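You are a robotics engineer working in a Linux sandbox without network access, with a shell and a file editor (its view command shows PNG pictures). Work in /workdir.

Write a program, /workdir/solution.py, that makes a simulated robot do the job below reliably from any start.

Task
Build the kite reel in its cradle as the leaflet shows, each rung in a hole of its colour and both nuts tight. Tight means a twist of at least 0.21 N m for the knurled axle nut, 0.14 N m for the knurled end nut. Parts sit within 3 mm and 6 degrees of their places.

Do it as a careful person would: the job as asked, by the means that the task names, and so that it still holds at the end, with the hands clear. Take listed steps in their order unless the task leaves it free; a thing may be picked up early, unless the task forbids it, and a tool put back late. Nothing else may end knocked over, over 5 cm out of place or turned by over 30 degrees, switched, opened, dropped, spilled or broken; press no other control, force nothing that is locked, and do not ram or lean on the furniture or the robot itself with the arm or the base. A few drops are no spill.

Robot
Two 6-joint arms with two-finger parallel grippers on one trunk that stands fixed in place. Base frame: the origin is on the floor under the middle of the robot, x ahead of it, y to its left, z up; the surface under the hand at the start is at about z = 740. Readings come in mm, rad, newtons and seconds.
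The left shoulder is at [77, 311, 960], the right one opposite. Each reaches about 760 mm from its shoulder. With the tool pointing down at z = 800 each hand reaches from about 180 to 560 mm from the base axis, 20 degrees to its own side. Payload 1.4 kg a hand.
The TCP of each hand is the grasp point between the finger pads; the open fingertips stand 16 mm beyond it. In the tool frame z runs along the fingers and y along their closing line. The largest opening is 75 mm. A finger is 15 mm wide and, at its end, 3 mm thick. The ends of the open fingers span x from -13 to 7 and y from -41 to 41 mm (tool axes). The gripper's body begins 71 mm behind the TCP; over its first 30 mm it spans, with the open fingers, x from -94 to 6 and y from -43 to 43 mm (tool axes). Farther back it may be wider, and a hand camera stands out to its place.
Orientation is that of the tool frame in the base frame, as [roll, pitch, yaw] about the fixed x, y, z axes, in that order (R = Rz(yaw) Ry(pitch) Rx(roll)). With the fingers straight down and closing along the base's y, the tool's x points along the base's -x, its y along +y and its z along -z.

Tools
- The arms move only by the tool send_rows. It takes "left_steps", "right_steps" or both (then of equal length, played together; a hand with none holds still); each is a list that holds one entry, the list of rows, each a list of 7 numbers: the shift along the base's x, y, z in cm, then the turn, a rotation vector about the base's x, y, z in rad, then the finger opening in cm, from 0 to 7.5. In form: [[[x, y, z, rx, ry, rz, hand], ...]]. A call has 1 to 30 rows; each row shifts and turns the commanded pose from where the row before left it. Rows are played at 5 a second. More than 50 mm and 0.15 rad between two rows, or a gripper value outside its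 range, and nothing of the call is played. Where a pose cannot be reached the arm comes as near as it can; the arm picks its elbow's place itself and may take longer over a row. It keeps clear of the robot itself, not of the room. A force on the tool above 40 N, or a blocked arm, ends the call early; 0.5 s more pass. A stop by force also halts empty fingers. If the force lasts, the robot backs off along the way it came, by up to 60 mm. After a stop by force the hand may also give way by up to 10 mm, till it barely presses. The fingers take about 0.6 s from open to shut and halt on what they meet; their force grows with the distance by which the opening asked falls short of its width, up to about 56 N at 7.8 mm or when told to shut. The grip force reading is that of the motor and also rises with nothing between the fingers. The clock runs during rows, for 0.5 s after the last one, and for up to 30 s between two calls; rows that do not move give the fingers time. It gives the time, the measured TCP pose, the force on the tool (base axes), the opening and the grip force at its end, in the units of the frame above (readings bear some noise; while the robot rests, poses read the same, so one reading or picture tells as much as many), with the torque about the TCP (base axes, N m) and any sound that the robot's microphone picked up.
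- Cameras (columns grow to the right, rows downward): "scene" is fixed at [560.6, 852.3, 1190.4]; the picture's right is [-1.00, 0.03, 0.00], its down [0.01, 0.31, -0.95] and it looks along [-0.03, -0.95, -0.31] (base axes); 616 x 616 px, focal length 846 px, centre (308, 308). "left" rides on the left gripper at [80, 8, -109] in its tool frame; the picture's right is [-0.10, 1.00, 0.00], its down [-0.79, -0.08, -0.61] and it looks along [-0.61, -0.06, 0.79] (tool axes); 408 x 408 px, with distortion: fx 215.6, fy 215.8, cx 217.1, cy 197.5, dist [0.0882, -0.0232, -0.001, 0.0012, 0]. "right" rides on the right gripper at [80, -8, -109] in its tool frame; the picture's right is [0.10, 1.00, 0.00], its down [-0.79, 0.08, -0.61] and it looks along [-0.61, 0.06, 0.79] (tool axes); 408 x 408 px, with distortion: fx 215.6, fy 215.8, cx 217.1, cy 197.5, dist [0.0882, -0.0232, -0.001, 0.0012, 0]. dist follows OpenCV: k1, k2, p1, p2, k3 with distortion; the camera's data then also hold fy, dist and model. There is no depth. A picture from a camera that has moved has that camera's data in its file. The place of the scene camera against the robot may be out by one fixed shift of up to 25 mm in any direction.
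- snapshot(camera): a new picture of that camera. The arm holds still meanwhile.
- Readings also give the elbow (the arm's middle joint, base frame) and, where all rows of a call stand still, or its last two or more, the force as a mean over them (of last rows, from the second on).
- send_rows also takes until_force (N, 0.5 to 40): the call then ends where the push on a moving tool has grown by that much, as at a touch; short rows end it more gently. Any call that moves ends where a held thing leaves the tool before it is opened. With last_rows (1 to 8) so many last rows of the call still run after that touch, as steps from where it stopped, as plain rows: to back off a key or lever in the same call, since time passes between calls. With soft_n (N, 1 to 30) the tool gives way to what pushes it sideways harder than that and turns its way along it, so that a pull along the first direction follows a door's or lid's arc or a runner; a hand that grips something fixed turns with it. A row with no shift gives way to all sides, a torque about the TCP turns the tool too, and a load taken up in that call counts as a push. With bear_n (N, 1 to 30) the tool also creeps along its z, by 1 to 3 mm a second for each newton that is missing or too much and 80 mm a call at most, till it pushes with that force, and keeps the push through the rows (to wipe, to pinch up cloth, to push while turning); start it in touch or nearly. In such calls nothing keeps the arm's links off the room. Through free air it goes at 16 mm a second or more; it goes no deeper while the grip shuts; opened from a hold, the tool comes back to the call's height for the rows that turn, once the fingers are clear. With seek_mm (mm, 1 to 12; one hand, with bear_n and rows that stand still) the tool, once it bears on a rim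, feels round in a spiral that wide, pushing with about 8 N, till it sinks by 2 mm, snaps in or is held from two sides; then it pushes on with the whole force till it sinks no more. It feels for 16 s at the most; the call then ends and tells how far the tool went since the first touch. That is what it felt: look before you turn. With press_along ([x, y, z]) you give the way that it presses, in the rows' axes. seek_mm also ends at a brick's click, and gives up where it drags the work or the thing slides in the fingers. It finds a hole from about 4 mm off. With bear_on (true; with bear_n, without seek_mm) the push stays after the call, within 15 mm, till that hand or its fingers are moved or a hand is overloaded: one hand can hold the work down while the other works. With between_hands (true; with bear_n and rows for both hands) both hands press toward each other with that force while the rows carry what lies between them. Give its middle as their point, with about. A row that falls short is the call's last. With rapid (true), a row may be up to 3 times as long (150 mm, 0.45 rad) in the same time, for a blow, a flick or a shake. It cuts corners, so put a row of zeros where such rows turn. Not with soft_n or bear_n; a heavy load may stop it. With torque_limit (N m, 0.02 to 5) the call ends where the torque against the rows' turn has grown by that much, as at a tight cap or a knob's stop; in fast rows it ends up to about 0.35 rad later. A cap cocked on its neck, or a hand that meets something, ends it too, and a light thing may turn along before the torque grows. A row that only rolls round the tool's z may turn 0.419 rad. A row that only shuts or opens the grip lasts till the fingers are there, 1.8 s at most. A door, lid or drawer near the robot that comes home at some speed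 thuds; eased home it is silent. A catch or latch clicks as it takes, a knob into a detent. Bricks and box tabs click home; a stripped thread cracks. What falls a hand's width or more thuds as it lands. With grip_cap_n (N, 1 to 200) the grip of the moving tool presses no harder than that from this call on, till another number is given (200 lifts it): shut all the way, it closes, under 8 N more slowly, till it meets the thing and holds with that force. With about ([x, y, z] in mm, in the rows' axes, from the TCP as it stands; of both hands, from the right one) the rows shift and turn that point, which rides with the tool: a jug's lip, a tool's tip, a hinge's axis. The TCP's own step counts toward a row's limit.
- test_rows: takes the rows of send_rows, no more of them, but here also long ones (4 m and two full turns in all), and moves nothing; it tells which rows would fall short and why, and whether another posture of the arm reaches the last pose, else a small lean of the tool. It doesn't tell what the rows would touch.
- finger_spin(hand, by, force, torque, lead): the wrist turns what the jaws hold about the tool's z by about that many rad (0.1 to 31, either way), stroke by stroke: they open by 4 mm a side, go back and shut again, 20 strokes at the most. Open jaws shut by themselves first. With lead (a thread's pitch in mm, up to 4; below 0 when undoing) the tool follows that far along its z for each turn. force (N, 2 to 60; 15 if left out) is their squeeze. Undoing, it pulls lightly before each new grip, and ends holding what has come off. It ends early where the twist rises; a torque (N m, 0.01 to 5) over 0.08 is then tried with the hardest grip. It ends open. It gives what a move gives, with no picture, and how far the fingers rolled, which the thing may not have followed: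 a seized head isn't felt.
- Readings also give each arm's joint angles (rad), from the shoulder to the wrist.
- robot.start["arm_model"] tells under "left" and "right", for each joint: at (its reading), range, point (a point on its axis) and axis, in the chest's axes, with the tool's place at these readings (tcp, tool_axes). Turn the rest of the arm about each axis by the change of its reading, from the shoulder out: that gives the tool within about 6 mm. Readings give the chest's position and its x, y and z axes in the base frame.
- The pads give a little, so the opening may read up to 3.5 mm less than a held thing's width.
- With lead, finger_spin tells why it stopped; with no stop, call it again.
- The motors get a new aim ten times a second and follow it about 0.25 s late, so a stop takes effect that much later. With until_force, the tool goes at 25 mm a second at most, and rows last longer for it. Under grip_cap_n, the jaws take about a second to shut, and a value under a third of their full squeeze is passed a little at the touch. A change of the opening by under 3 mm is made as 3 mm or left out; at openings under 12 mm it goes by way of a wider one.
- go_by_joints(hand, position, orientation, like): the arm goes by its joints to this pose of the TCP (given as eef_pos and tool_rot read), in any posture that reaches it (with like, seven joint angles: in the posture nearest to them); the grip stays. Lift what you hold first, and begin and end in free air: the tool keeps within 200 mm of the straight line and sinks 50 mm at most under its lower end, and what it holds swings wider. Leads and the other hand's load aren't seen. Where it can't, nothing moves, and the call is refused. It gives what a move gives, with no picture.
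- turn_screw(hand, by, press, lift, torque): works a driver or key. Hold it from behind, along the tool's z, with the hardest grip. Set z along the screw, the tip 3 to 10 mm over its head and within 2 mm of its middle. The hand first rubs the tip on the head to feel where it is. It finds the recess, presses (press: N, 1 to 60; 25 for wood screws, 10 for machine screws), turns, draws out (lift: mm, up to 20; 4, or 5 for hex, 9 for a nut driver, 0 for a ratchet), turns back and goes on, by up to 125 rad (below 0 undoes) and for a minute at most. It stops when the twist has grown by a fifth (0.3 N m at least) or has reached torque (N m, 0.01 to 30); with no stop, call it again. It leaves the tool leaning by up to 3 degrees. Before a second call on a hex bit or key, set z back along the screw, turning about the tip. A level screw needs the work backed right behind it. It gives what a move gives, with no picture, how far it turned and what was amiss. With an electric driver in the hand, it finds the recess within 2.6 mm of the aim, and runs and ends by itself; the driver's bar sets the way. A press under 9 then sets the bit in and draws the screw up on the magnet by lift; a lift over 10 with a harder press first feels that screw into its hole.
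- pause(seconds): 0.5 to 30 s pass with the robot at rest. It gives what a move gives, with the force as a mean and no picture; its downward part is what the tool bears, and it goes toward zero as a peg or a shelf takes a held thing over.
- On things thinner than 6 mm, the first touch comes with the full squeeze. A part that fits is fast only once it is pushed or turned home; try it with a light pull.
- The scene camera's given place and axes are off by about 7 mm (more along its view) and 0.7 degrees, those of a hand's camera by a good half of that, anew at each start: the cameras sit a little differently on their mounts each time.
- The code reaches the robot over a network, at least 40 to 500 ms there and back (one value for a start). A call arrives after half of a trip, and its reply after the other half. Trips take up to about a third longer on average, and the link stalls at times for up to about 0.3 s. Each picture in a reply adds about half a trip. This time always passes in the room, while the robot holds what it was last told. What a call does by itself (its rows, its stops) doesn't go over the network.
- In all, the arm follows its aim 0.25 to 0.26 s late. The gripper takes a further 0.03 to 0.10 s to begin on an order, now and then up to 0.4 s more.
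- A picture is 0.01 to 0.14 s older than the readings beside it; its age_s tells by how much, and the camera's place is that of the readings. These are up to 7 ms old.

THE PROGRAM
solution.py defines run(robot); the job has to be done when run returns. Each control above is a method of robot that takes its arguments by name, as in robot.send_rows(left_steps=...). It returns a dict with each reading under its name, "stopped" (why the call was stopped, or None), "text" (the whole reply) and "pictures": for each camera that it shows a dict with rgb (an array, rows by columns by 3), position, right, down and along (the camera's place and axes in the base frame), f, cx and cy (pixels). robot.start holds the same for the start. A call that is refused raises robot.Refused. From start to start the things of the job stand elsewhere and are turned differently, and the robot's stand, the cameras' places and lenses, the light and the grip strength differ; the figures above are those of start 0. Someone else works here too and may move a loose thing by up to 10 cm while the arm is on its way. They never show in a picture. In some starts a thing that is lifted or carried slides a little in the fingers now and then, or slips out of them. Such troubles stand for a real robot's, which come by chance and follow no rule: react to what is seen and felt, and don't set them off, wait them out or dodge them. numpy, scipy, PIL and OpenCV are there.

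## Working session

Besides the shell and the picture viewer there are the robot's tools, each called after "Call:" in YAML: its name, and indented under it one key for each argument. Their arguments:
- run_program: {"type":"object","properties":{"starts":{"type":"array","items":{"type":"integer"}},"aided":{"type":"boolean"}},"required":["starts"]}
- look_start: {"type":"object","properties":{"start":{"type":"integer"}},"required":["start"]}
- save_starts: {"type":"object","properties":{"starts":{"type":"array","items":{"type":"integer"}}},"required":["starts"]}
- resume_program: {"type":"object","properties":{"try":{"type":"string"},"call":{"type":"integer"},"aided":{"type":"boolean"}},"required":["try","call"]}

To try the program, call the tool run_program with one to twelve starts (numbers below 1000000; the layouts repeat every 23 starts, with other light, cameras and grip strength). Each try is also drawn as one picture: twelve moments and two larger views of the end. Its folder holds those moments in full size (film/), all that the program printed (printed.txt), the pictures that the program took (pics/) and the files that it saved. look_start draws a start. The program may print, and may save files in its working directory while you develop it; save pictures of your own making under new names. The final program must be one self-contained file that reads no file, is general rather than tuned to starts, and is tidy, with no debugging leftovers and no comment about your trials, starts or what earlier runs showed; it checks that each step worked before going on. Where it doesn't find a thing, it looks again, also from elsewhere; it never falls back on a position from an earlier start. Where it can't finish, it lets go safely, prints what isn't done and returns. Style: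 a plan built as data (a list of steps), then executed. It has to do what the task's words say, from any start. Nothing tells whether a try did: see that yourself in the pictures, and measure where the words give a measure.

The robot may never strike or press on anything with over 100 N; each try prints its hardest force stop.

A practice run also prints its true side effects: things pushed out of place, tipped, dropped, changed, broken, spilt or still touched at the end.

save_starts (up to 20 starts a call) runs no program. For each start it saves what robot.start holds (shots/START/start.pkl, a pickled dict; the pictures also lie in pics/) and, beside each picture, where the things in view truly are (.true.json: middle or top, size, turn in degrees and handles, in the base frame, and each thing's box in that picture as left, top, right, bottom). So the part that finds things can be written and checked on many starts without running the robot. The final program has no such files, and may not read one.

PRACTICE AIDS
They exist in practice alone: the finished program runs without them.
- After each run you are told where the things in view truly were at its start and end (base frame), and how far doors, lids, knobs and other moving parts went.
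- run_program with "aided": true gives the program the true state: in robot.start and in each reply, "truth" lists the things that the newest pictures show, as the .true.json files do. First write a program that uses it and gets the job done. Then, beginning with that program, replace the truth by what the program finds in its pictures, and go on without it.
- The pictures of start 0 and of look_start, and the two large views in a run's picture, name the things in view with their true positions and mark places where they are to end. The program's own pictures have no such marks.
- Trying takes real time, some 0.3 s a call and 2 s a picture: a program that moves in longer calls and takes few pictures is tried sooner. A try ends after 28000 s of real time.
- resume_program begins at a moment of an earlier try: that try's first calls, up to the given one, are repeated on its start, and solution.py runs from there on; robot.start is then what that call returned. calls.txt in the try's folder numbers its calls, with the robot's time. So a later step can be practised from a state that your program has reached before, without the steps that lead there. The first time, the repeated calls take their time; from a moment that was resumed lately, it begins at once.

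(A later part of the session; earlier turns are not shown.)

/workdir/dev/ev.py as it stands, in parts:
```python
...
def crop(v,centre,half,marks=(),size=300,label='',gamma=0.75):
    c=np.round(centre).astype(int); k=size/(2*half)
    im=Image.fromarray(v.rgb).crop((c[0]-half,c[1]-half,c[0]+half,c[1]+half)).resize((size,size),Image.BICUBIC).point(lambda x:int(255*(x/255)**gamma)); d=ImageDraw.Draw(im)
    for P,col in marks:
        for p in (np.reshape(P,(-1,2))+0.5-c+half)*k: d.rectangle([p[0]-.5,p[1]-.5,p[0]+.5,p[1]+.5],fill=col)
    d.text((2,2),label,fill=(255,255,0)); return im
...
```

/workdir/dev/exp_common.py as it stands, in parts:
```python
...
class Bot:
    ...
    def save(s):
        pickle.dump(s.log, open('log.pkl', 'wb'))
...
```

```bash
cd /workdir; cat dev/synth.py dev/fake.py; python - <<'E'
from PIL import Image
S=Image.new('RGB',(1500,500))
for i,l in enumerate((4,11,17)):
    im=Image.open(f'/workdir/shots/{l}/pics/000_scene.png').crop((100,230,420,550)).resize((500,500),Image.BICUBIC); S.paste(im,(500*i,0))
S.save('/tmp/m.png')
E
```

```text
import sys; exec(open('/workdir/dev/state.py').read())
_R=Run('024_start51')
def synth(lay,dx=0.0):
    n,st=_R.ck[0]
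    while 'left_eef_pos' not in _R.log[n][2]: n-=1
    shop=_restore(Fake(_R.log[n][2]),st)
    for a in shop.arms:
        e=ArmModel.EXPECTED.copy(); e[6]=dx; e[3]+=rad(dx/4); a.model.set(e); a.read=a.model.read_tool(a.posture(-SIDE[a.hand]*PARKED[0],*PARKED[1:])); a.sync()
    xy=[v[1] for v in LAYOUTS.values() if v[0]==lay][0]; shop.disc=shift(xy[0],xy[1],DISC_TOP)@turn(Z,rad(-45) if lay==0 else 0)
    T={}
    for c in ['scene','left','right']:
        for t in json.load(open(f'/workdir/shots/{lay}/pics/000_{c}.true.json'))['things']: T[(t['name'],tuple(t['centre']))]=dict(t,name=TN.get(t['name'],t['name']))
    T=list(T.values()); M=shop.bench; M.ours=0*M.ours; M.theirs=0*M.theirs; M.reel=place(shop.disc); M.cradle=np.abs(carry(inverse(shop.disc),GRID)[...,:2]).max(-1)<CRADLE_HALF
    F={}
    for nm,(x0,x1,y0,y1) in{'finger guard':(-143,38,-45,37),'steel washer':(-26,174,-40,38),'rung':(-91,95,-53,51)}.items():
        U=[t for t in T if nm in t['name']]; F[nm]=shift(np.mean([t['centre'] for t in U],0))@turn(Z,rad(U[0]['yaw'])); L=carry(inverse(F[nm]),GRID)
        M.ours[(L[...,0]>x0)&(L[...,0]<x1)&(L[...,1]>y0)&(L[...,1]<y1)]=1
    shop.parts=[]
    for t in T:
        P=shift(t['centre'])@turn(Z,rad(t['yaw']))
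        if t['tilt']:
            L=place(inverse(F['steel washer'])@P); d=np.array([np.clip(L[0],-16,164),np.clip(L[1],-28,28)]); a=np.arctan2(*(L[:2]-d)[::-1])+yaw_of(F['steel washer'])
            P=shift(t['centre'])@turn(Z,a)@turn(Y,rad(t['tilt']))
        shop.parts.append(Part(KN[t['name']],P))
    bare=(GRID[...,0]>345)&(GRID[...,1]>-440)&(GRID[...,1]<xy[1]+400)&((GRID[...,0]<xy[0]+175)|(GRID[...,1]>xy[1]+130))&(M.ours==0)&~M.cradle
    M.bare=bare
    return shop
def advance(shop,kind):
    """seats all parts that come before that kind"""
    for st in make_plan(shop.disc):
        if isinstance(st,Fit):
            p=next(p for p in shop.parts if p.kind is st.kind and not p.fitted)
            if st.kind is kind: return p,st.seat(shop.disc)
            p.pose=st.seat(shop.disc).pose; p.fitted=True
# ideal robot without pictures: runs the handling code's control flow offline
exec(open('/workdir/dev/synth.py').read())
class Bot:
    Refused=ValueError
    def __init__(s,rep):
        s.start=rep; s.P={}; s.gap={}; s.t=0; s.n=0; s.width=None; s.sweeps=0
        for h in SIDE:
            T=shift(rep[h+'_eef_pos']); T[:3,:3]=Rotation.from_euler('xyz',rep[h+'_tool_rot']).as_matrix(); s.P[h]=T; s.gap[h]=rep[h+'_finger_gap']
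    def send_rows(s,**k):
        stopped=None
        for h in SIDE:
            rows=k.get(h+'_steps',[[]])[0]; assert len(rows)<=30
            for r in rows:
                assert norm(r[:3])<=5 and norm(r[3:6])<=0.15 and 0<=r[6]<=7.5,r
                s.P[h][:3,3]+=10*np.array(r[:3]); s.P[h][:3,:3]=Rotation.from_rotvec(r[3:6]).as_matrix()@s.P[h][:3,:3]; s.gap[h]=r[6]*10 or s.width or 0
            s.t+=0.2*len(rows)
        s.t+=0.8; s.n+=1
        if 'torque_limit' in k:
            s.sweeps+=1; stopped='torque' if s.sweeps>20 else None
        d=dict(stopped=stopped,text='')
        for h in SIDE: d.update({h+'_eef_pos':place(s.P[h]).tolist(),h+'_tool_rot':Rotation.from_matrix(s.P[h][:3,:3]).as_euler('xyz'),h+'_finger_gap':s.gap[h],h+'_finger_force':0,h+'_moment':[0,0,0]})
        return d
class V:
    own_hand=[]
def look(arm): bot.pics+=1; return V()
Arm.look=look
def fit_poses(views,subjects,anchored=True):
    for s in subjects: s.support=np.array([[100,0.8]]*len(views))
_take=take
def take(shop,c):
    bot.width=c.part.kind.width; _take(shop,c)
_let=let_go
def let_go(arm,pose): bot.width=None; return _let(arm,pose)
_tighten=tighten
def tighten(shop,nut,th):
    bot.width=nut.kind.width; bot.sweeps=0; r=_tighten(shop,nut,th); bot.width=None; return r
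Workshop.find_again=lambda shop,part: ([shop.park(a) for a in shop.arms],part)[1]
_drag=drag
def drag(shop,w): print('   drag',w.part.kind.name,w.arm.hand,w.pull.round(),(carry(w.tools[0],np.array([[7.3,0,14.8]]))[0]-place(w.part.pose)).round()); _drag(shop,w)
_sd=set_down
def set_down(shop,arm,suits=None):
    a=place(arm.load.pose); p=_sd(shop,arm,suits); print('   relay',p.kind.name,arm.hand,a.round(),place(p.pose).round()); return p
def reading(shop):
    d={}
    for a in shop.arms: d.update({a.hand+'_eef_pos':place(a.read).tolist(),a.hand+'_tool_rot':Rotation.from_matrix(a.read[:3,:3]).as_euler('xyz'),a.hand+'_finger_gap':a.gap})
    return d
def dry(shop,label='',only=None):
    global bot
    bot=Bot(reading(shop)); bot.pics=0; out=[]; t0=time.time()
    for a in shop.arms: a.robot=bot
    for k,step in enumerate(make_plan(shop.disc),-1):
        t,n=bot.t,bot.n
        if only is None or k in only:
            try: step.do(shop); out.append('%d:%d'%(k,bot.n-n)); continue
            except Trouble as e:
                out.append('%d:!%s'%(k,e))
                for a in shop.arms: a.load=None
                bot.width=None
        if isinstance(step,Fit):
            p=shop.loose(step.kind)[0]; p.fitted=True; p.pose=step.seat(shop.disc).pose
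        if isinstance(step,Tighten): next(p for p in shop.parts if p.kind is step.kind).pose[2,3]=DISC_TOP+step.height
    print(label,' '.join(out),'total %.0f s %d calls %d pics cpu %.0f'%(bot.t,bot.n,bot.pics,time.time()-t0),flush=True); return shop
if __file__.endswith('fake.py'):
    only=eval(sys.argv[1])
    for a in sys.argv[2:]:
        lay,dx=(a.split(',')+['0'])[:2]; dry(synth(int(lay),float(dx)),a,only)
```

View /tmp/m.png

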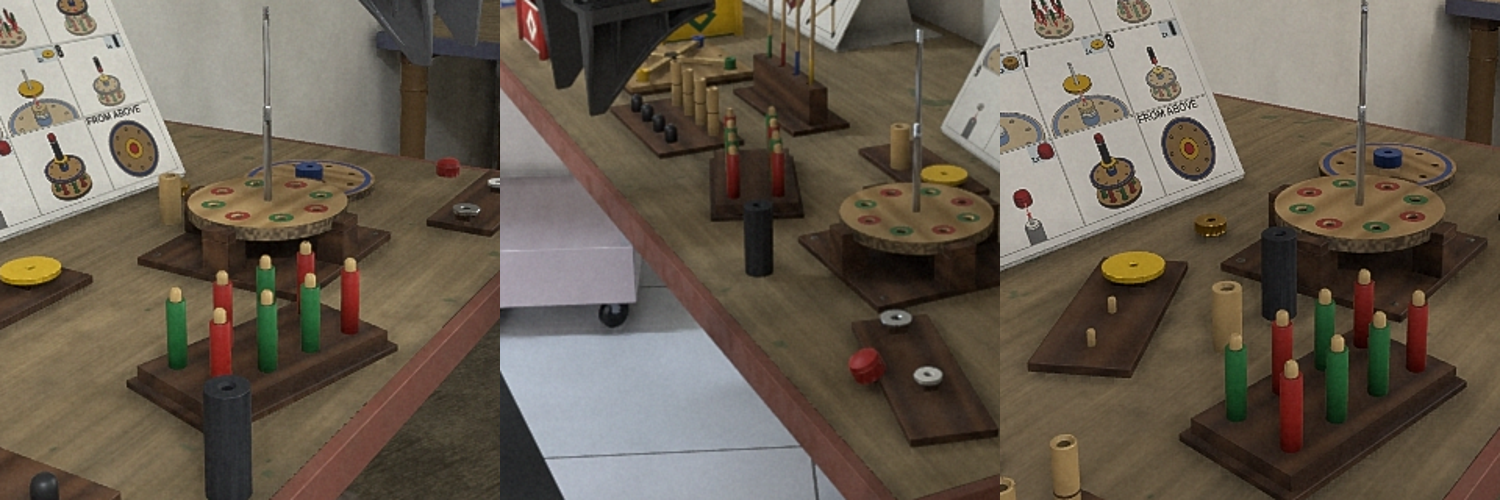

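```bash
cd /workdir; ls; wc -l src/*; cat tools/build.sh; cat dev/cfg.json; cat src/00_head* src/10_geometry* src/25_kinds*
```

```text
dev
pics
runs
shots
solution.py
src
start0
tools
   17 src/00_head.py
  151 src/10_geometry.py
  135 src/20_solids.py
   67 src/25_kinds.py
  102 src/30_vision.py
  224 src/35_fit.py
  207 src/40_find.py
  250 src/50_arm.py
  189 src/60_survey.py
  195 src/70_grips.py
  389 src/75_handling.py
  107 src/80_plan.py
   42 src/90_run.py
 2075 total
#!/bin/sh
cd /workdir; cat src/[0-9]*.py > solution.py
for f in "$@"; do cat dev/$f.py >> solution.py; done
python -m pyflakes solution.py 2>/dev/null | grep -v 'imported but\|redefinition' ; python -c "compile(open('solution.py').read(),'s','exec')"; wc -l solution.py
{"probe":1}
"""Builds the kite reel in its cradle."""
from contextlib import suppress
from copy import copy
from dataclasses import dataclass
from functools import partial
from itertools import chain, islice, product

import cv2
import numpy as np
from numpy import radians as rad
from numpy.linalg import norm
from scipy.optimize import least_squares
from scipy.sparse.csgraph import dijkstra
from scipy.spatial import ConvexHull
from scipy.spatial.transform import Rotation


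# ----------------------------------------------------------------------------
# Frames (4x4, may be stacked) and the arm's kinematics
# ----------------------------------------------------------------------------
X, Y, Z = 0, 1, 2
SIDE = {"left": 1.0, "right": -1.0}
UPPER_ARM, FOREARM, WRIST, ELBOW_BEND = 264.0, 252.3, 73.9, 0.24
TCP_FROM_WRIST = np.array([44.0, 0.0, 166.4])
JOINT_LOW = np.array([-2.5, -1.535, -0.205, -1.535, -1.535, -2.059])
JOINT_HIGH = np.array([2.5, 2.059, 2.814, 1.535, 1.535, 2.059])
SWING_BACKLASH = rad(0.09)


def turn(axis, angle):
    angle = np.asarray(angle, float)
    i, j = (axis + 1) % 3, (axis + 2) % 3
    m = np.zeros(angle.shape + (4, 4))
    m[..., axis, axis] = m[..., 3, 3] = 1.0
    m[..., i, i] = m[..., j, j] = np.cos(angle)
    m[..., j, i] = np.sin(angle)
    m[..., i, j] = -m[..., j, i]
    return m


def shift(*xyz):
    """A translation, given as one vector or as x, y, z."""
    v = np.asarray(xyz[0], float) if len(xyz) == 1 else np.stack(np.broadcast_arrays(*xyz), -1)
    m = np.tile(np.eye(4), v.shape[:-1] + (1, 1))
    m[..., :3, 3] = v
    return m


def nudge(six):
    """A small change of pose: three shifts and a rotation vector."""
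    m = shift(six[:3])
    m[:3, :3] = cv2.Rodrigues(np.array(six[3:], float))[0]
    return m


def inverse(pose):
    return np.linalg.inv(pose)


def place(pose):
    return pose[..., :3, 3]


def carry(pose, points):
    return points @ np.swapaxes(pose[..., :3, :3], -1, -2) + pose[..., None, :3, 3]


def rotation_between(a, b):
    return Rotation.from_matrix(b[:3, :3] @ a[:3, :3].T).as_rotvec()


def tilt_of(pose):
    return np.arccos(np.clip(pose[2, 2], -1, 1))


def yaw_of(pose):
    return np.arctan2(pose[1, 0], pose[0, 0])


def unit(v):
    return v / np.maximum(norm(v, axis=-1, keepdims=True), 1e-9)


def circle(radius, z=0.0, count=24):
    a = np.arange(count) * 2 * np.pi / count
    return np.stack([radius * np.cos(a), radius * np.sin(a), np.full(count, float(z))], 1)


def leaning(heading, tilt, roll=0.0):
    """Fingers down, then swung by tilt toward heading, the camera underneath."""
    return turn(Z, heading) @ turn(Y, np.pi - np.asarray(tilt)) @ turn(Z, roll)


def drawn(tool, back, up):
    """The tool drawn back along its fingers and raised."""
    return shift(np.array([0, 0, up]) - back * tool[..., :3, 2]) @ tool


def links(q):
    """Frames of elbow, forearm end, wrist and tool, from the arm's base."""
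    q = np.moveaxis(np.asarray(q, float), -1, 0)
    elbow = turn(Z, q[0]) @ shift(20, 0, 0) @ turn(Y, q[1]) @ shift(0, 0, UPPER_ARM)
    forearm = elbow @ turn(Y, q[2]) @ shift(0, 0, FOREARM)
    wrist = forearm @ turn(Y, q[3] + ELBOW_BEND) @ shift(0, 0, WRIST)
    return elbow, forearm, wrist, wrist @ turn(X, q[4]) @ turn(Z, q[5]) @ shift(TCP_FROM_WRIST)


def joints(tool):
    """Joint angles for tool poses given from the arm's base, and the reach to spare."""
    w = place(tool @ shift(-TCP_FROM_WRIST))
    swing = np.arctan2(w[..., 1], w[..., 0])
    m = turn(Z, -swing) @ tool
    pitch = np.arctan2(m[..., 0, 2], m[..., 2, 2]) % (2 * np.pi)
    out = np.hypot(w[..., 0], w[..., 1]) - 20 - WRIST * np.sin(pitch)
    up = w[..., 2] - WRIST * np.cos(pitch)
    far = np.hypot(out, up)
    bend = np.arccos(np.clip((far**2 - UPPER_ARM**2 - FOREARM**2) / (2 * UPPER_ARM * FOREARM), -1, 1))
    lean = np.arctan2(out, up) - np.arctan2(FOREARM * np.sin(bend), UPPER_ARM + FOREARM * np.cos(bend))
    q = [swing, lean, bend, pitch - lean - bend - ELBOW_BEND,
         -np.arcsin(np.clip(m[..., 1, 2], -1, 1)), np.arctan2(m[..., 1, 0], m[..., 1, 1])]
    return np.stack(q, -1), UPPER_ARM + FOREARM - far


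class ArmModel:
    """How the readings of one arm relate to where its tool and camera truly are."""

    # Joint zeros, base shift, camera mount and how much the joints sag.
    EXPECTED = np.r_[rad([0, -0.45, -0.3, 0.5, 0, 0]), np.zeros(9), rad(1)]
    SPREAD = np.r_[rad([1, 0.5, 0.5, 3.5, 2.5, 3.5]), [20, 10, 5], [3, 3, 6], rad([0.35] * 3), rad(0.25)]

    def __init__(self, hand):
        self.read_base = shift(60, 300 * SIDE[hand], 960)
        self.read_mount = np.eye(4)
        self.wood = USUAL_WOOD
        self.set(self.EXPECTED)

    def set(self, errors):
        self.errors = errors
        self.base = shift(errors[6:9]) @ self.read_base
        self.mount = self.read_mount @ nudge(errors[9:15])

    def joint_error(self, q):
        _, lean, bend, nod, wag, roll = np.moveaxis(q, -1, 0)
        out, down = np.sin(lean + bend + nod + ELBOW_BEND), np.cos(lean + bend + nod + ELBOW_BEND)
        sag = [0 * lean,
               0.44 * np.sin(lean) + 0.27 * np.sin(lean + bend) + 0.09 * out * np.cos(wag),
               0.18 * np.sin(lean + bend) + 0.21 * out * np.cos(wag),
               0.23 * out * np.cos(wag) + 0.50 * down * np.cos(roll),
               0.18 * down * np.sin(wag) - 0.39 * down * np.sin(roll),
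               0.57 * down * np.sin(wag) * np.cos(roll) - 0.22 * out * np.sin(roll)]
        return self.errors[:6] + self.errors[15] * np.stack(sag, -1)

    def true_joints(self, read_tool):
        q = joints(inverse(self.read_base) @ read_tool)[0]
        return q + self.joint_error(q)

    def read_tool(self, q):
        return self.read_base @ links(q - self.joint_error(q - self.errors[:6]))[3]

    def tool(self, q):
        return self.base @ links(q)[3]

    def solve(self, tool, spare=2.0):
        """True joint angles for tool poses, and whether the arm can take them."""
        q, reach = joints(inverse(self.base) @ tool)
        read = q - self.errors[:6]
        inside = (read > JOINT_LOW + 0.05) & (read < JOINT_HIGH - 0.05)
        return q, inside.all(-1) & (reach > spare)


@dataclass(eq=False)
class Kind:
    """A kind of part, about its middle, and the ways to grip it, the liked ones first.

    Tilts are the fingers' angle to the part's axis, bites how far they reach down from its top,
    and leads how far the axis lies ahead of the TCP."""
    name: str
    drums: list
    width: float
    height: float
    rests: tuple
    squeeze: float
    tilts: tuple
    bites: tuple
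    leads: tuple
    turns: int = 72
    reversible: bool = True

    def __post_init__(self):
        self.radius = max(drum.radius for drum in self.drums)
        self.paint, self.thin = self.drums[0].paint, self.height < 6
        self.skin = np.vstack([drum.skin() for drum in self.drums if drum.solid])


def bore(radius, z, centre=(0.0, 0.0, 0.0)):
    return Drum(radius, z, z, "dark", centre)


def rung(colour):
    drums = [Drum(6.9, -24.3, 24.3, colour), Drum(3.9, 24.3, 33, "pale"), Drum(3.9, -33, -24.3, "pale")]
    return Kind(colour + " rung", drums, 13.5, 67, (8,), 42, (58, 52, 64, 70), (29,), (2, 7, 11.5))


def washer(name, drums, height, squeeze):
    return Kind(name, drums, 2 * drums[0].radius, height, (15, 8, 0), squeeze, (52, 56, 46, 60), (8, 5.5, height - 2), (7,))


RUNGS = {colour: rung(colour) for colour in ("red", "green")}
HUB = Kind("hub tube", [Drum(10.8, -24.6, 24.6, "pale")], 21.5, 50, (0, 8), 20, (59, 63, 67, 71), (29, 21, 14), (3, 7, 11))
CHEEK = Kind("top cheek", [Drum(15.4, -2, 11.3, "blue"), Drum(75, -11.5, -2, None), Drum(70.3, -2, -2, "blue"),
                           *(bore(3.9, -2, hole) for hole in HOLES)],
             30.5, 23, (0,), 50, (56, 53, 59, 61), (9, 6.5), (6,), turns=8, reversible=False)
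STEEL = washer("steel washer", [Drum(13.8, -1.3, 1.3, "steel"), bore(3.9, 1.3)], 4, 20)
NYLON = washer("nylon washer", [Drum(10.7, -1.7, 1.7, "nylon"), bore(3.1, 1.7), bore(3.1, -1.7)], 4, 16)
GUARD = washer("finger guard", [Drum(25.7, -2.3, 2.3, "yellow")], 5, 20)
SLEEVE = Kind("rubber sleeve", [Drum(13.6, -34.5, 34.5, "black")], 26.5, 70, (0, 8), 15,
              (60, 65, 70, 75), (45, 32, 21, 14), (4, 8, 12))
AXLE_NUT = Kind("axle nut", [Drum(14.6, -4.5, 6.2, "brass"), Drum(8.5, -7, -4.5, None), bore(4, 6.2)], 29, 14, (0, 8), 28,
                (52, 55, 46, 58), (10, 7.5, 5), (7,))
END_NUT = Kind("end nut", [Drum(13.5, -9, 7, "red")], 26.5, 19, (0, 8), 22, (52, 55, 46, 58), (15, 12, 9.5), (7,), reversible=False)
KIT = {CHEEK: 1, GUARD: 1, SLEEVE: 1, RUNGS["red"]: 4, RUNGS["green"]: 4, AXLE_NUT: 1, END_NUT: 1, HUB: 1, NYLON: 1, STEEL: 1}


@dataclass(eq=False)
class Part:
    """One part of the kit and where it was last seen."""
    kind: Kind
    pose: np.ndarray
    fitted: bool = False

    def solids(self, pose=None):
        return [drum.solid.at(self.pose if pose is None else pose) for drum in self.kind.drums if drum.solid]

    def points(self):
        return carry(self.pose, self.kind.skin)
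```

```bash
cd /workdir; cat src/50_arm*
```

```text
# ----------------------------------------------------------------------------
# Moving an arm
# ----------------------------------------------------------------------------
class Trouble(Exception):
    """A step did not go as it should."""


class Lost(Trouble):
    """A part is not where it was taken to be."""


class Stopped(Trouble):
    """The robot ended a move early."""


LINK_RADIUS = 42.0
ROOMY = 30.0
NOWHERE = np.empty((0, 6))
RANDOM = np.random.default_rng(0)


def line(first, last, step):
    """Poses along the straight way between two, the first left out."""
    swing = rotation_between(first, last)
    count = int(np.ceil(max(norm(place(last) - place(first)), 200 * norm(swing), 1e-6) / step))
    share = np.arange(1, count + 1)[:, None] / count
    poses = shift(place(first) + share * (place(last) - place(first)))
    poses[:, :3, :3] = Rotation.from_rotvec(share * swing).as_matrix() @ first[:3, :3]
    return poses


class Arm:
    """One arm, in true coordinates. What it carries is its load, at the pose grasp in the tool frame."""

    def __init__(self, robot, hand):
        self.robot, self.hand, self.model = robot, hand, ArmModel(hand)
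        self.load, self.grasp = None, None
        self.slack = np.zeros(6)
        self.note(robot.start)
        self.sync()
        self.opening = min(self.gap, 75.0)
        self.model.read_mount = inverse(self.read) @ camera_pose(robot.start["pictures"][hand])
        self.model.set(self.model.errors)

    def note(self, reply):
        self.read = shift(reply[self.hand + "_eef_pos"])
        self.read[:3, :3] = Rotation.from_euler("xyz", reply[self.hand + "_tool_rot"]).as_matrix()
        self.gap, self.squeeze = reply[self.hand + "_finger_gap"], reply[self.hand + "_finger_force"]
        self.moment = np.array(reply[self.hand + "_moment"], float)

    @property
    def q(self):
        return self.model.true_joints(self.read) + self.slack

    @property
    def tool(self):
        return self.model.tool(self.q)

    @property
    def aimed(self):
        return self.model.tool(self.aim)

    def sync(self):
        """Takes the aim to be where the tool is; only right while it presses on nothing."""
        self.aim, self.read_aim = self.q, self.read

    def bearing(self, points):
        away = np.asarray(points)[..., :2] - place(self.model.base)[:2]
        return np.arctan2(away[..., 1], away[..., 0])

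    def posture(self, swing, reach, height, tilt):
        """Joint angles with the tool in line with the arm, from the arm's base."""
        return joints(turn(Z, swing) @ shift(reach, 0, height) @ leaning(0, tilt))[0]

    def solids(self, gap=None):
        carried = self.load.solids(self.grasp) if self.load else []
        return hand_solids(self.hand, self.gap if gap is None else gap) + carried

    def bones(self, q):
        """Shoulder, elbow, forearm end and wrist."""
        frames = [self.model.base @ frame for frame in links(q)[:3]]
        return np.stack([0 * place(frames[0]) + place(self.model.base)] + [place(frame) for frame in frames], -2)

    def points(self, q=None):
        """The arm as an obstacle to the other one."""
        q = self.q if q is None else q
        bones = self.bones(q)
        spine = np.vstack([np.linspace(a, b, 8) for a, b in zip(bones, bones[1:])])
        skin = (spine[:, None] + LINK_RADIUS * np.r_[np.eye(3), -np.eye(3)]).reshape(-1, 3)
        corners = [(solid.corners[:, None] + solid.corners).reshape(-1, 3) / 2 for solid in self.solids()]
        return np.vstack([skin, carry(self.model.tool(q), np.unique(np.vstack(corners).round(-1), axis=0))])

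    def clearance(self, q, cloud, solids=None):
        """For each set of joint angles, the least room between the arm and the cloud or the bench."""
        solids = self.solids() if solids is None else solids
        q = np.atleast_2d(q)
        if len(q) > 200:
            return np.concatenate([self.clearance(part, cloud, solids) for part in np.array_split(q, 2)])
        tool = self.model.tool(q)
        corners = np.vstack([solid.corners for solid in solids])
        world = carry(tool, corners)
        room = np.minimum(world[..., 2].min(-1) - BENCH, ROOMY)
        near = cloud[((cloud > world.min((0, 1)) - ROOMY) & (cloud < world.max((0, 1)) + ROOMY)).all(-1)]
        local = carry(inverse(tool), near)
        pose, point = np.nonzero(((local > corners.min(0) - ROOMY) & (local < corners.max(0) + ROOMY)).all(-1))
        local = local[pose, point]
        for solid in solids:
            np.minimum.at(room, pose, solid.distance(local))
        tall = cloud[cloud[:, 2] > BENCH + 75][::2]
        bones = self.bones(q)
        for a, b in zip(bones.swapaxes(0, 1)[1:], bones.swapaxes(0, 1)[2:]) if len(tall) else ():
            away, along = tall - a[:, None], (b - a)[:, None]
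            share = np.clip((away * along).sum(-1, keepdims=True) / (along**2).sum(-1, keepdims=True), 0, 1)
            room = np.minimum(room, norm(away - share * along, axis=-1).min(-1) - LINK_RADIUS)
        return room

    def play(self, q, openings=None, hold=0, **options):
        """Sends the arm through these joint angles, from where it was last aimed."""
        q = np.reshape(q, (-1, 6))
        motor, swing, slack = q.copy(), self.aim[0], self.aim[0] - self.model.true_joints(self.read_aim)[0]
        for row in motor:
            if abs(row[0] - swing) > 0.3 * SWING_BACKLASH:
                swing, slack = row[0], -SWING_BACKLASH * np.sign(row[0] - swing)
            row[0] -= slack
        reads = [self.read_aim, *self.model.read_tool(motor)]
        rows = []
        for a, b, opening in zip(reads, reads[1:], openings or [self.opening] * len(q)):
            step = np.r_[(place(b) - place(a)) / 10, rotation_between(a, b)]
            count = int(max(norm(step[:3]) / 4.5, norm(step[3:]) / 0.14)) + 1
            self.opening = opening
            rows += [np.r_[step / count, opening / 10].tolist()] * count
        rows += [[0.0] * 6 + [self.opening / 10]] * hold
        swing, before = self.q[0], self.q[0] - self.slack[0]
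        for first in range(0, len(rows), 30):
            reply = self.robot.send_rows(**{self.hand + "_steps": [rows[first:first + 30]]}, **options)
            self.note(reply)
            stopped = reply["stopped"] or ("held back by its reach or by the other arm" if "out of reach" in reply["text"] else "")
            if stopped:
                break
        after = self.q[0] - self.slack[0]
        for angle in [a for a in motor[:, 0] if min(abs(a - before), abs(a - after)) > 2 * SWING_BACKLASH] + [after]:
            swing = np.clip(swing, angle - SWING_BACKLASH, angle + SWING_BACKLASH)
        self.slack = np.r_[swing - after, np.zeros(5)]
        self.aim, self.read_aim = q[-1] if len(q) else self.aim, reads[-1]
        if stopped:
            self.sync()
        if self.load and (self.gap < 0.5 * self.load.kind.width or "left the tool" in stopped):
            kind, self.load = self.load.kind, None
            self.set_fingers(min(kind.width + 12, 75))
            raise Lost(f"the {kind.name} slipped out of the fingers")
        if stopped:
            raise Stopped(f"the {self.hand} arm was {stopped.split(';')[0]}")

    def feel_for_hole(self):
        """Has the robot search round with the load, which bears on a rim, and push it in."""
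        with suppress(Stopped):
            self.play(NOWHERE, hold=3, bear_n=5, seek_mm=4, press_along=[0, 0, -1])
        self.sync()

    def set_fingers(self, opening, **options):
        if opening != self.opening or options:
            self.opening = float(opening)
            self.play(NOWHERE, hold=1, **options)

    def slide(self, tool, step=12.0, hold=0):
        """A straight move of the aim."""
        q, possible = self.model.solve(line(self.aimed, tool, step), spare=-3.0)
        if not possible[-1]:
            raise Trouble(f"the {self.hand} arm cannot reach that far")
        self.play(q, hold=hold)

    def settle(self, tool, step=12.0, within=1.0, tries=3):
        """A straight move through free air that ends where the tool is measured to be there."""
        for _ in range(tries):
            self.sync()
            self.slide(tool, step, hold=1)
            if norm((place(self.tool) - place(tool)) * [1, 1, 0.7]) < within:
                break
        self.sync()

    def retreats(self, q):
        """Postures beside, behind and above q, with the tool turned alike."""
        aside = np.vstack([circle(50, count=6), np.outer([0, -120, -230], [1, 0, 0])]) @ turn(Z, q[0])[:3, :3].T
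        tools = shift(np.vstack([aside + [0, 0, up] for up in (25, 80, 160, 250)])) @ self.model.tool(q)
        vias, possible = self.model.solve(tools)
        return vias[possible & (place(tools)[:, 2] < BENCH + 380)]

    def between(self, a, b, step):
        """Joint angles from a to b, easing in and out."""
        length = max(norm(place(self.model.tool(a)) - place(self.model.tool(b))), 260 * np.abs(b - a).max())
        share = np.linspace(0, 1, int(1.4 * length / step) + 3)[1:, None]
        return a + (b - a) * share**2 * (3 - 2 * share)

    def route(self, goal, cloud, margin):
        """The shortest chain of postures to the goal that keeps the margin, or None."""
        ends = np.array([self.q, goal])
        vias = np.vstack([self.retreats(q) for q in ends] + [self.posture(q[0], 300, 90, 1.0)[None] for q in ends])
        nodes = np.vstack([ends, vias[self.clearance(vias, cloud) > 0.6 * margin]])
        spots, spare = place(self.model.tool(nodes)), self.clearance(ends, cloud)
        cost = 80 + norm(spots[:, None] - spots, axis=-1) + 120 * norm(nodes[:, None] - nodes, axis=-1)
        checked = set()
        while True:
            total, before = dijkstra(cost, indices=1, return_predecessors=True)
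            if np.isinf(total[0]):
                return None
            way = [0]
            while way[-1] != 1:
                way.append(before[way[-1]])
            fresh = [pair for pair in zip(way, way[1:]) if pair not in checked]
            if not fresh:
                return nodes[way]
            i, j = fresh[0]
            q = self.between(nodes[i], nodes[j], 16)
            gone = norm(place(self.model.tool(q))[:, None] - spots[:2], axis=-1)
            if np.any(self.clearance(q, cloud) < np.minimum(margin, (spare - 1.5 + 0.15 * gone).min(-1))):
                cost[i, j] = cost[j, i] = np.inf
            checked |= {(i, j), (j, i)}

    def travel(self, goal, cloud, margin=20.0):
        way = self.route(goal, cloud, margin)
        way = self.route(goal, cloud, margin / 2.5) if way is None else way
        if way is None:
            raise Trouble(f"the {self.hand} arm has no clear way")
        self.sync()
        step = 32.0 if self.load else 44.0
        self.play(np.vstack([self.between(a, b, step) for a, b in zip(way, way[1:])]), hold=2)
        self.sync()
        if norm(place(self.tool) - place(self.model.tool(goal))) > 20:
            raise Stopped(f"the {self.hand} arm did not arrive")

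    def look(self):
        picture = self.robot.snapshot(camera=self.hand)["pictures"][self.hand]
        return View(picture, self.model, self.hand, self.gap, self.slack)

    def viewpoints(self, points, distance, elevation, azimuth, roll=0.0, count=3000):
        """Joint angles from which the camera sees all the points. Each range is (low, high)."""
        distance, elevation, azimuth, sway, dip, roll = (
            RANDOM.uniform(*span, count) for span in (distance, elevation, azimuth, (-0.7, 0.7), (0, 0.65), (-roll, roll)))
        ray = np.stack([np.cos(elevation) * np.cos(azimuth), np.cos(elevation) * np.sin(azimuth), -np.sin(elevation)], -1)
        tools = leaning(azimuth + sway, CAMERA_SQUINT + dip - elevation, roll)
        tools[:, :3, 3] = points.mean(0) - distance[:, None] * ray - place(tools @ self.model.mount)
        q, possible = self.model.solve(tools, spare=5.0)
        q, tools = q[possible], tools[possible]
        ahead = carry(inverse(tools @ self.model.mount), points)
        seen = (np.abs(ahead[..., :2]) < 0.72 * ahead[..., 2:]).all(-1)
        for solid in self.solids()[:3]:
            seen &= ~solid.hides(carry(inverse(tools), points), place(self.model.mount), 4.0)
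        return q[seen.all(-1)]
```

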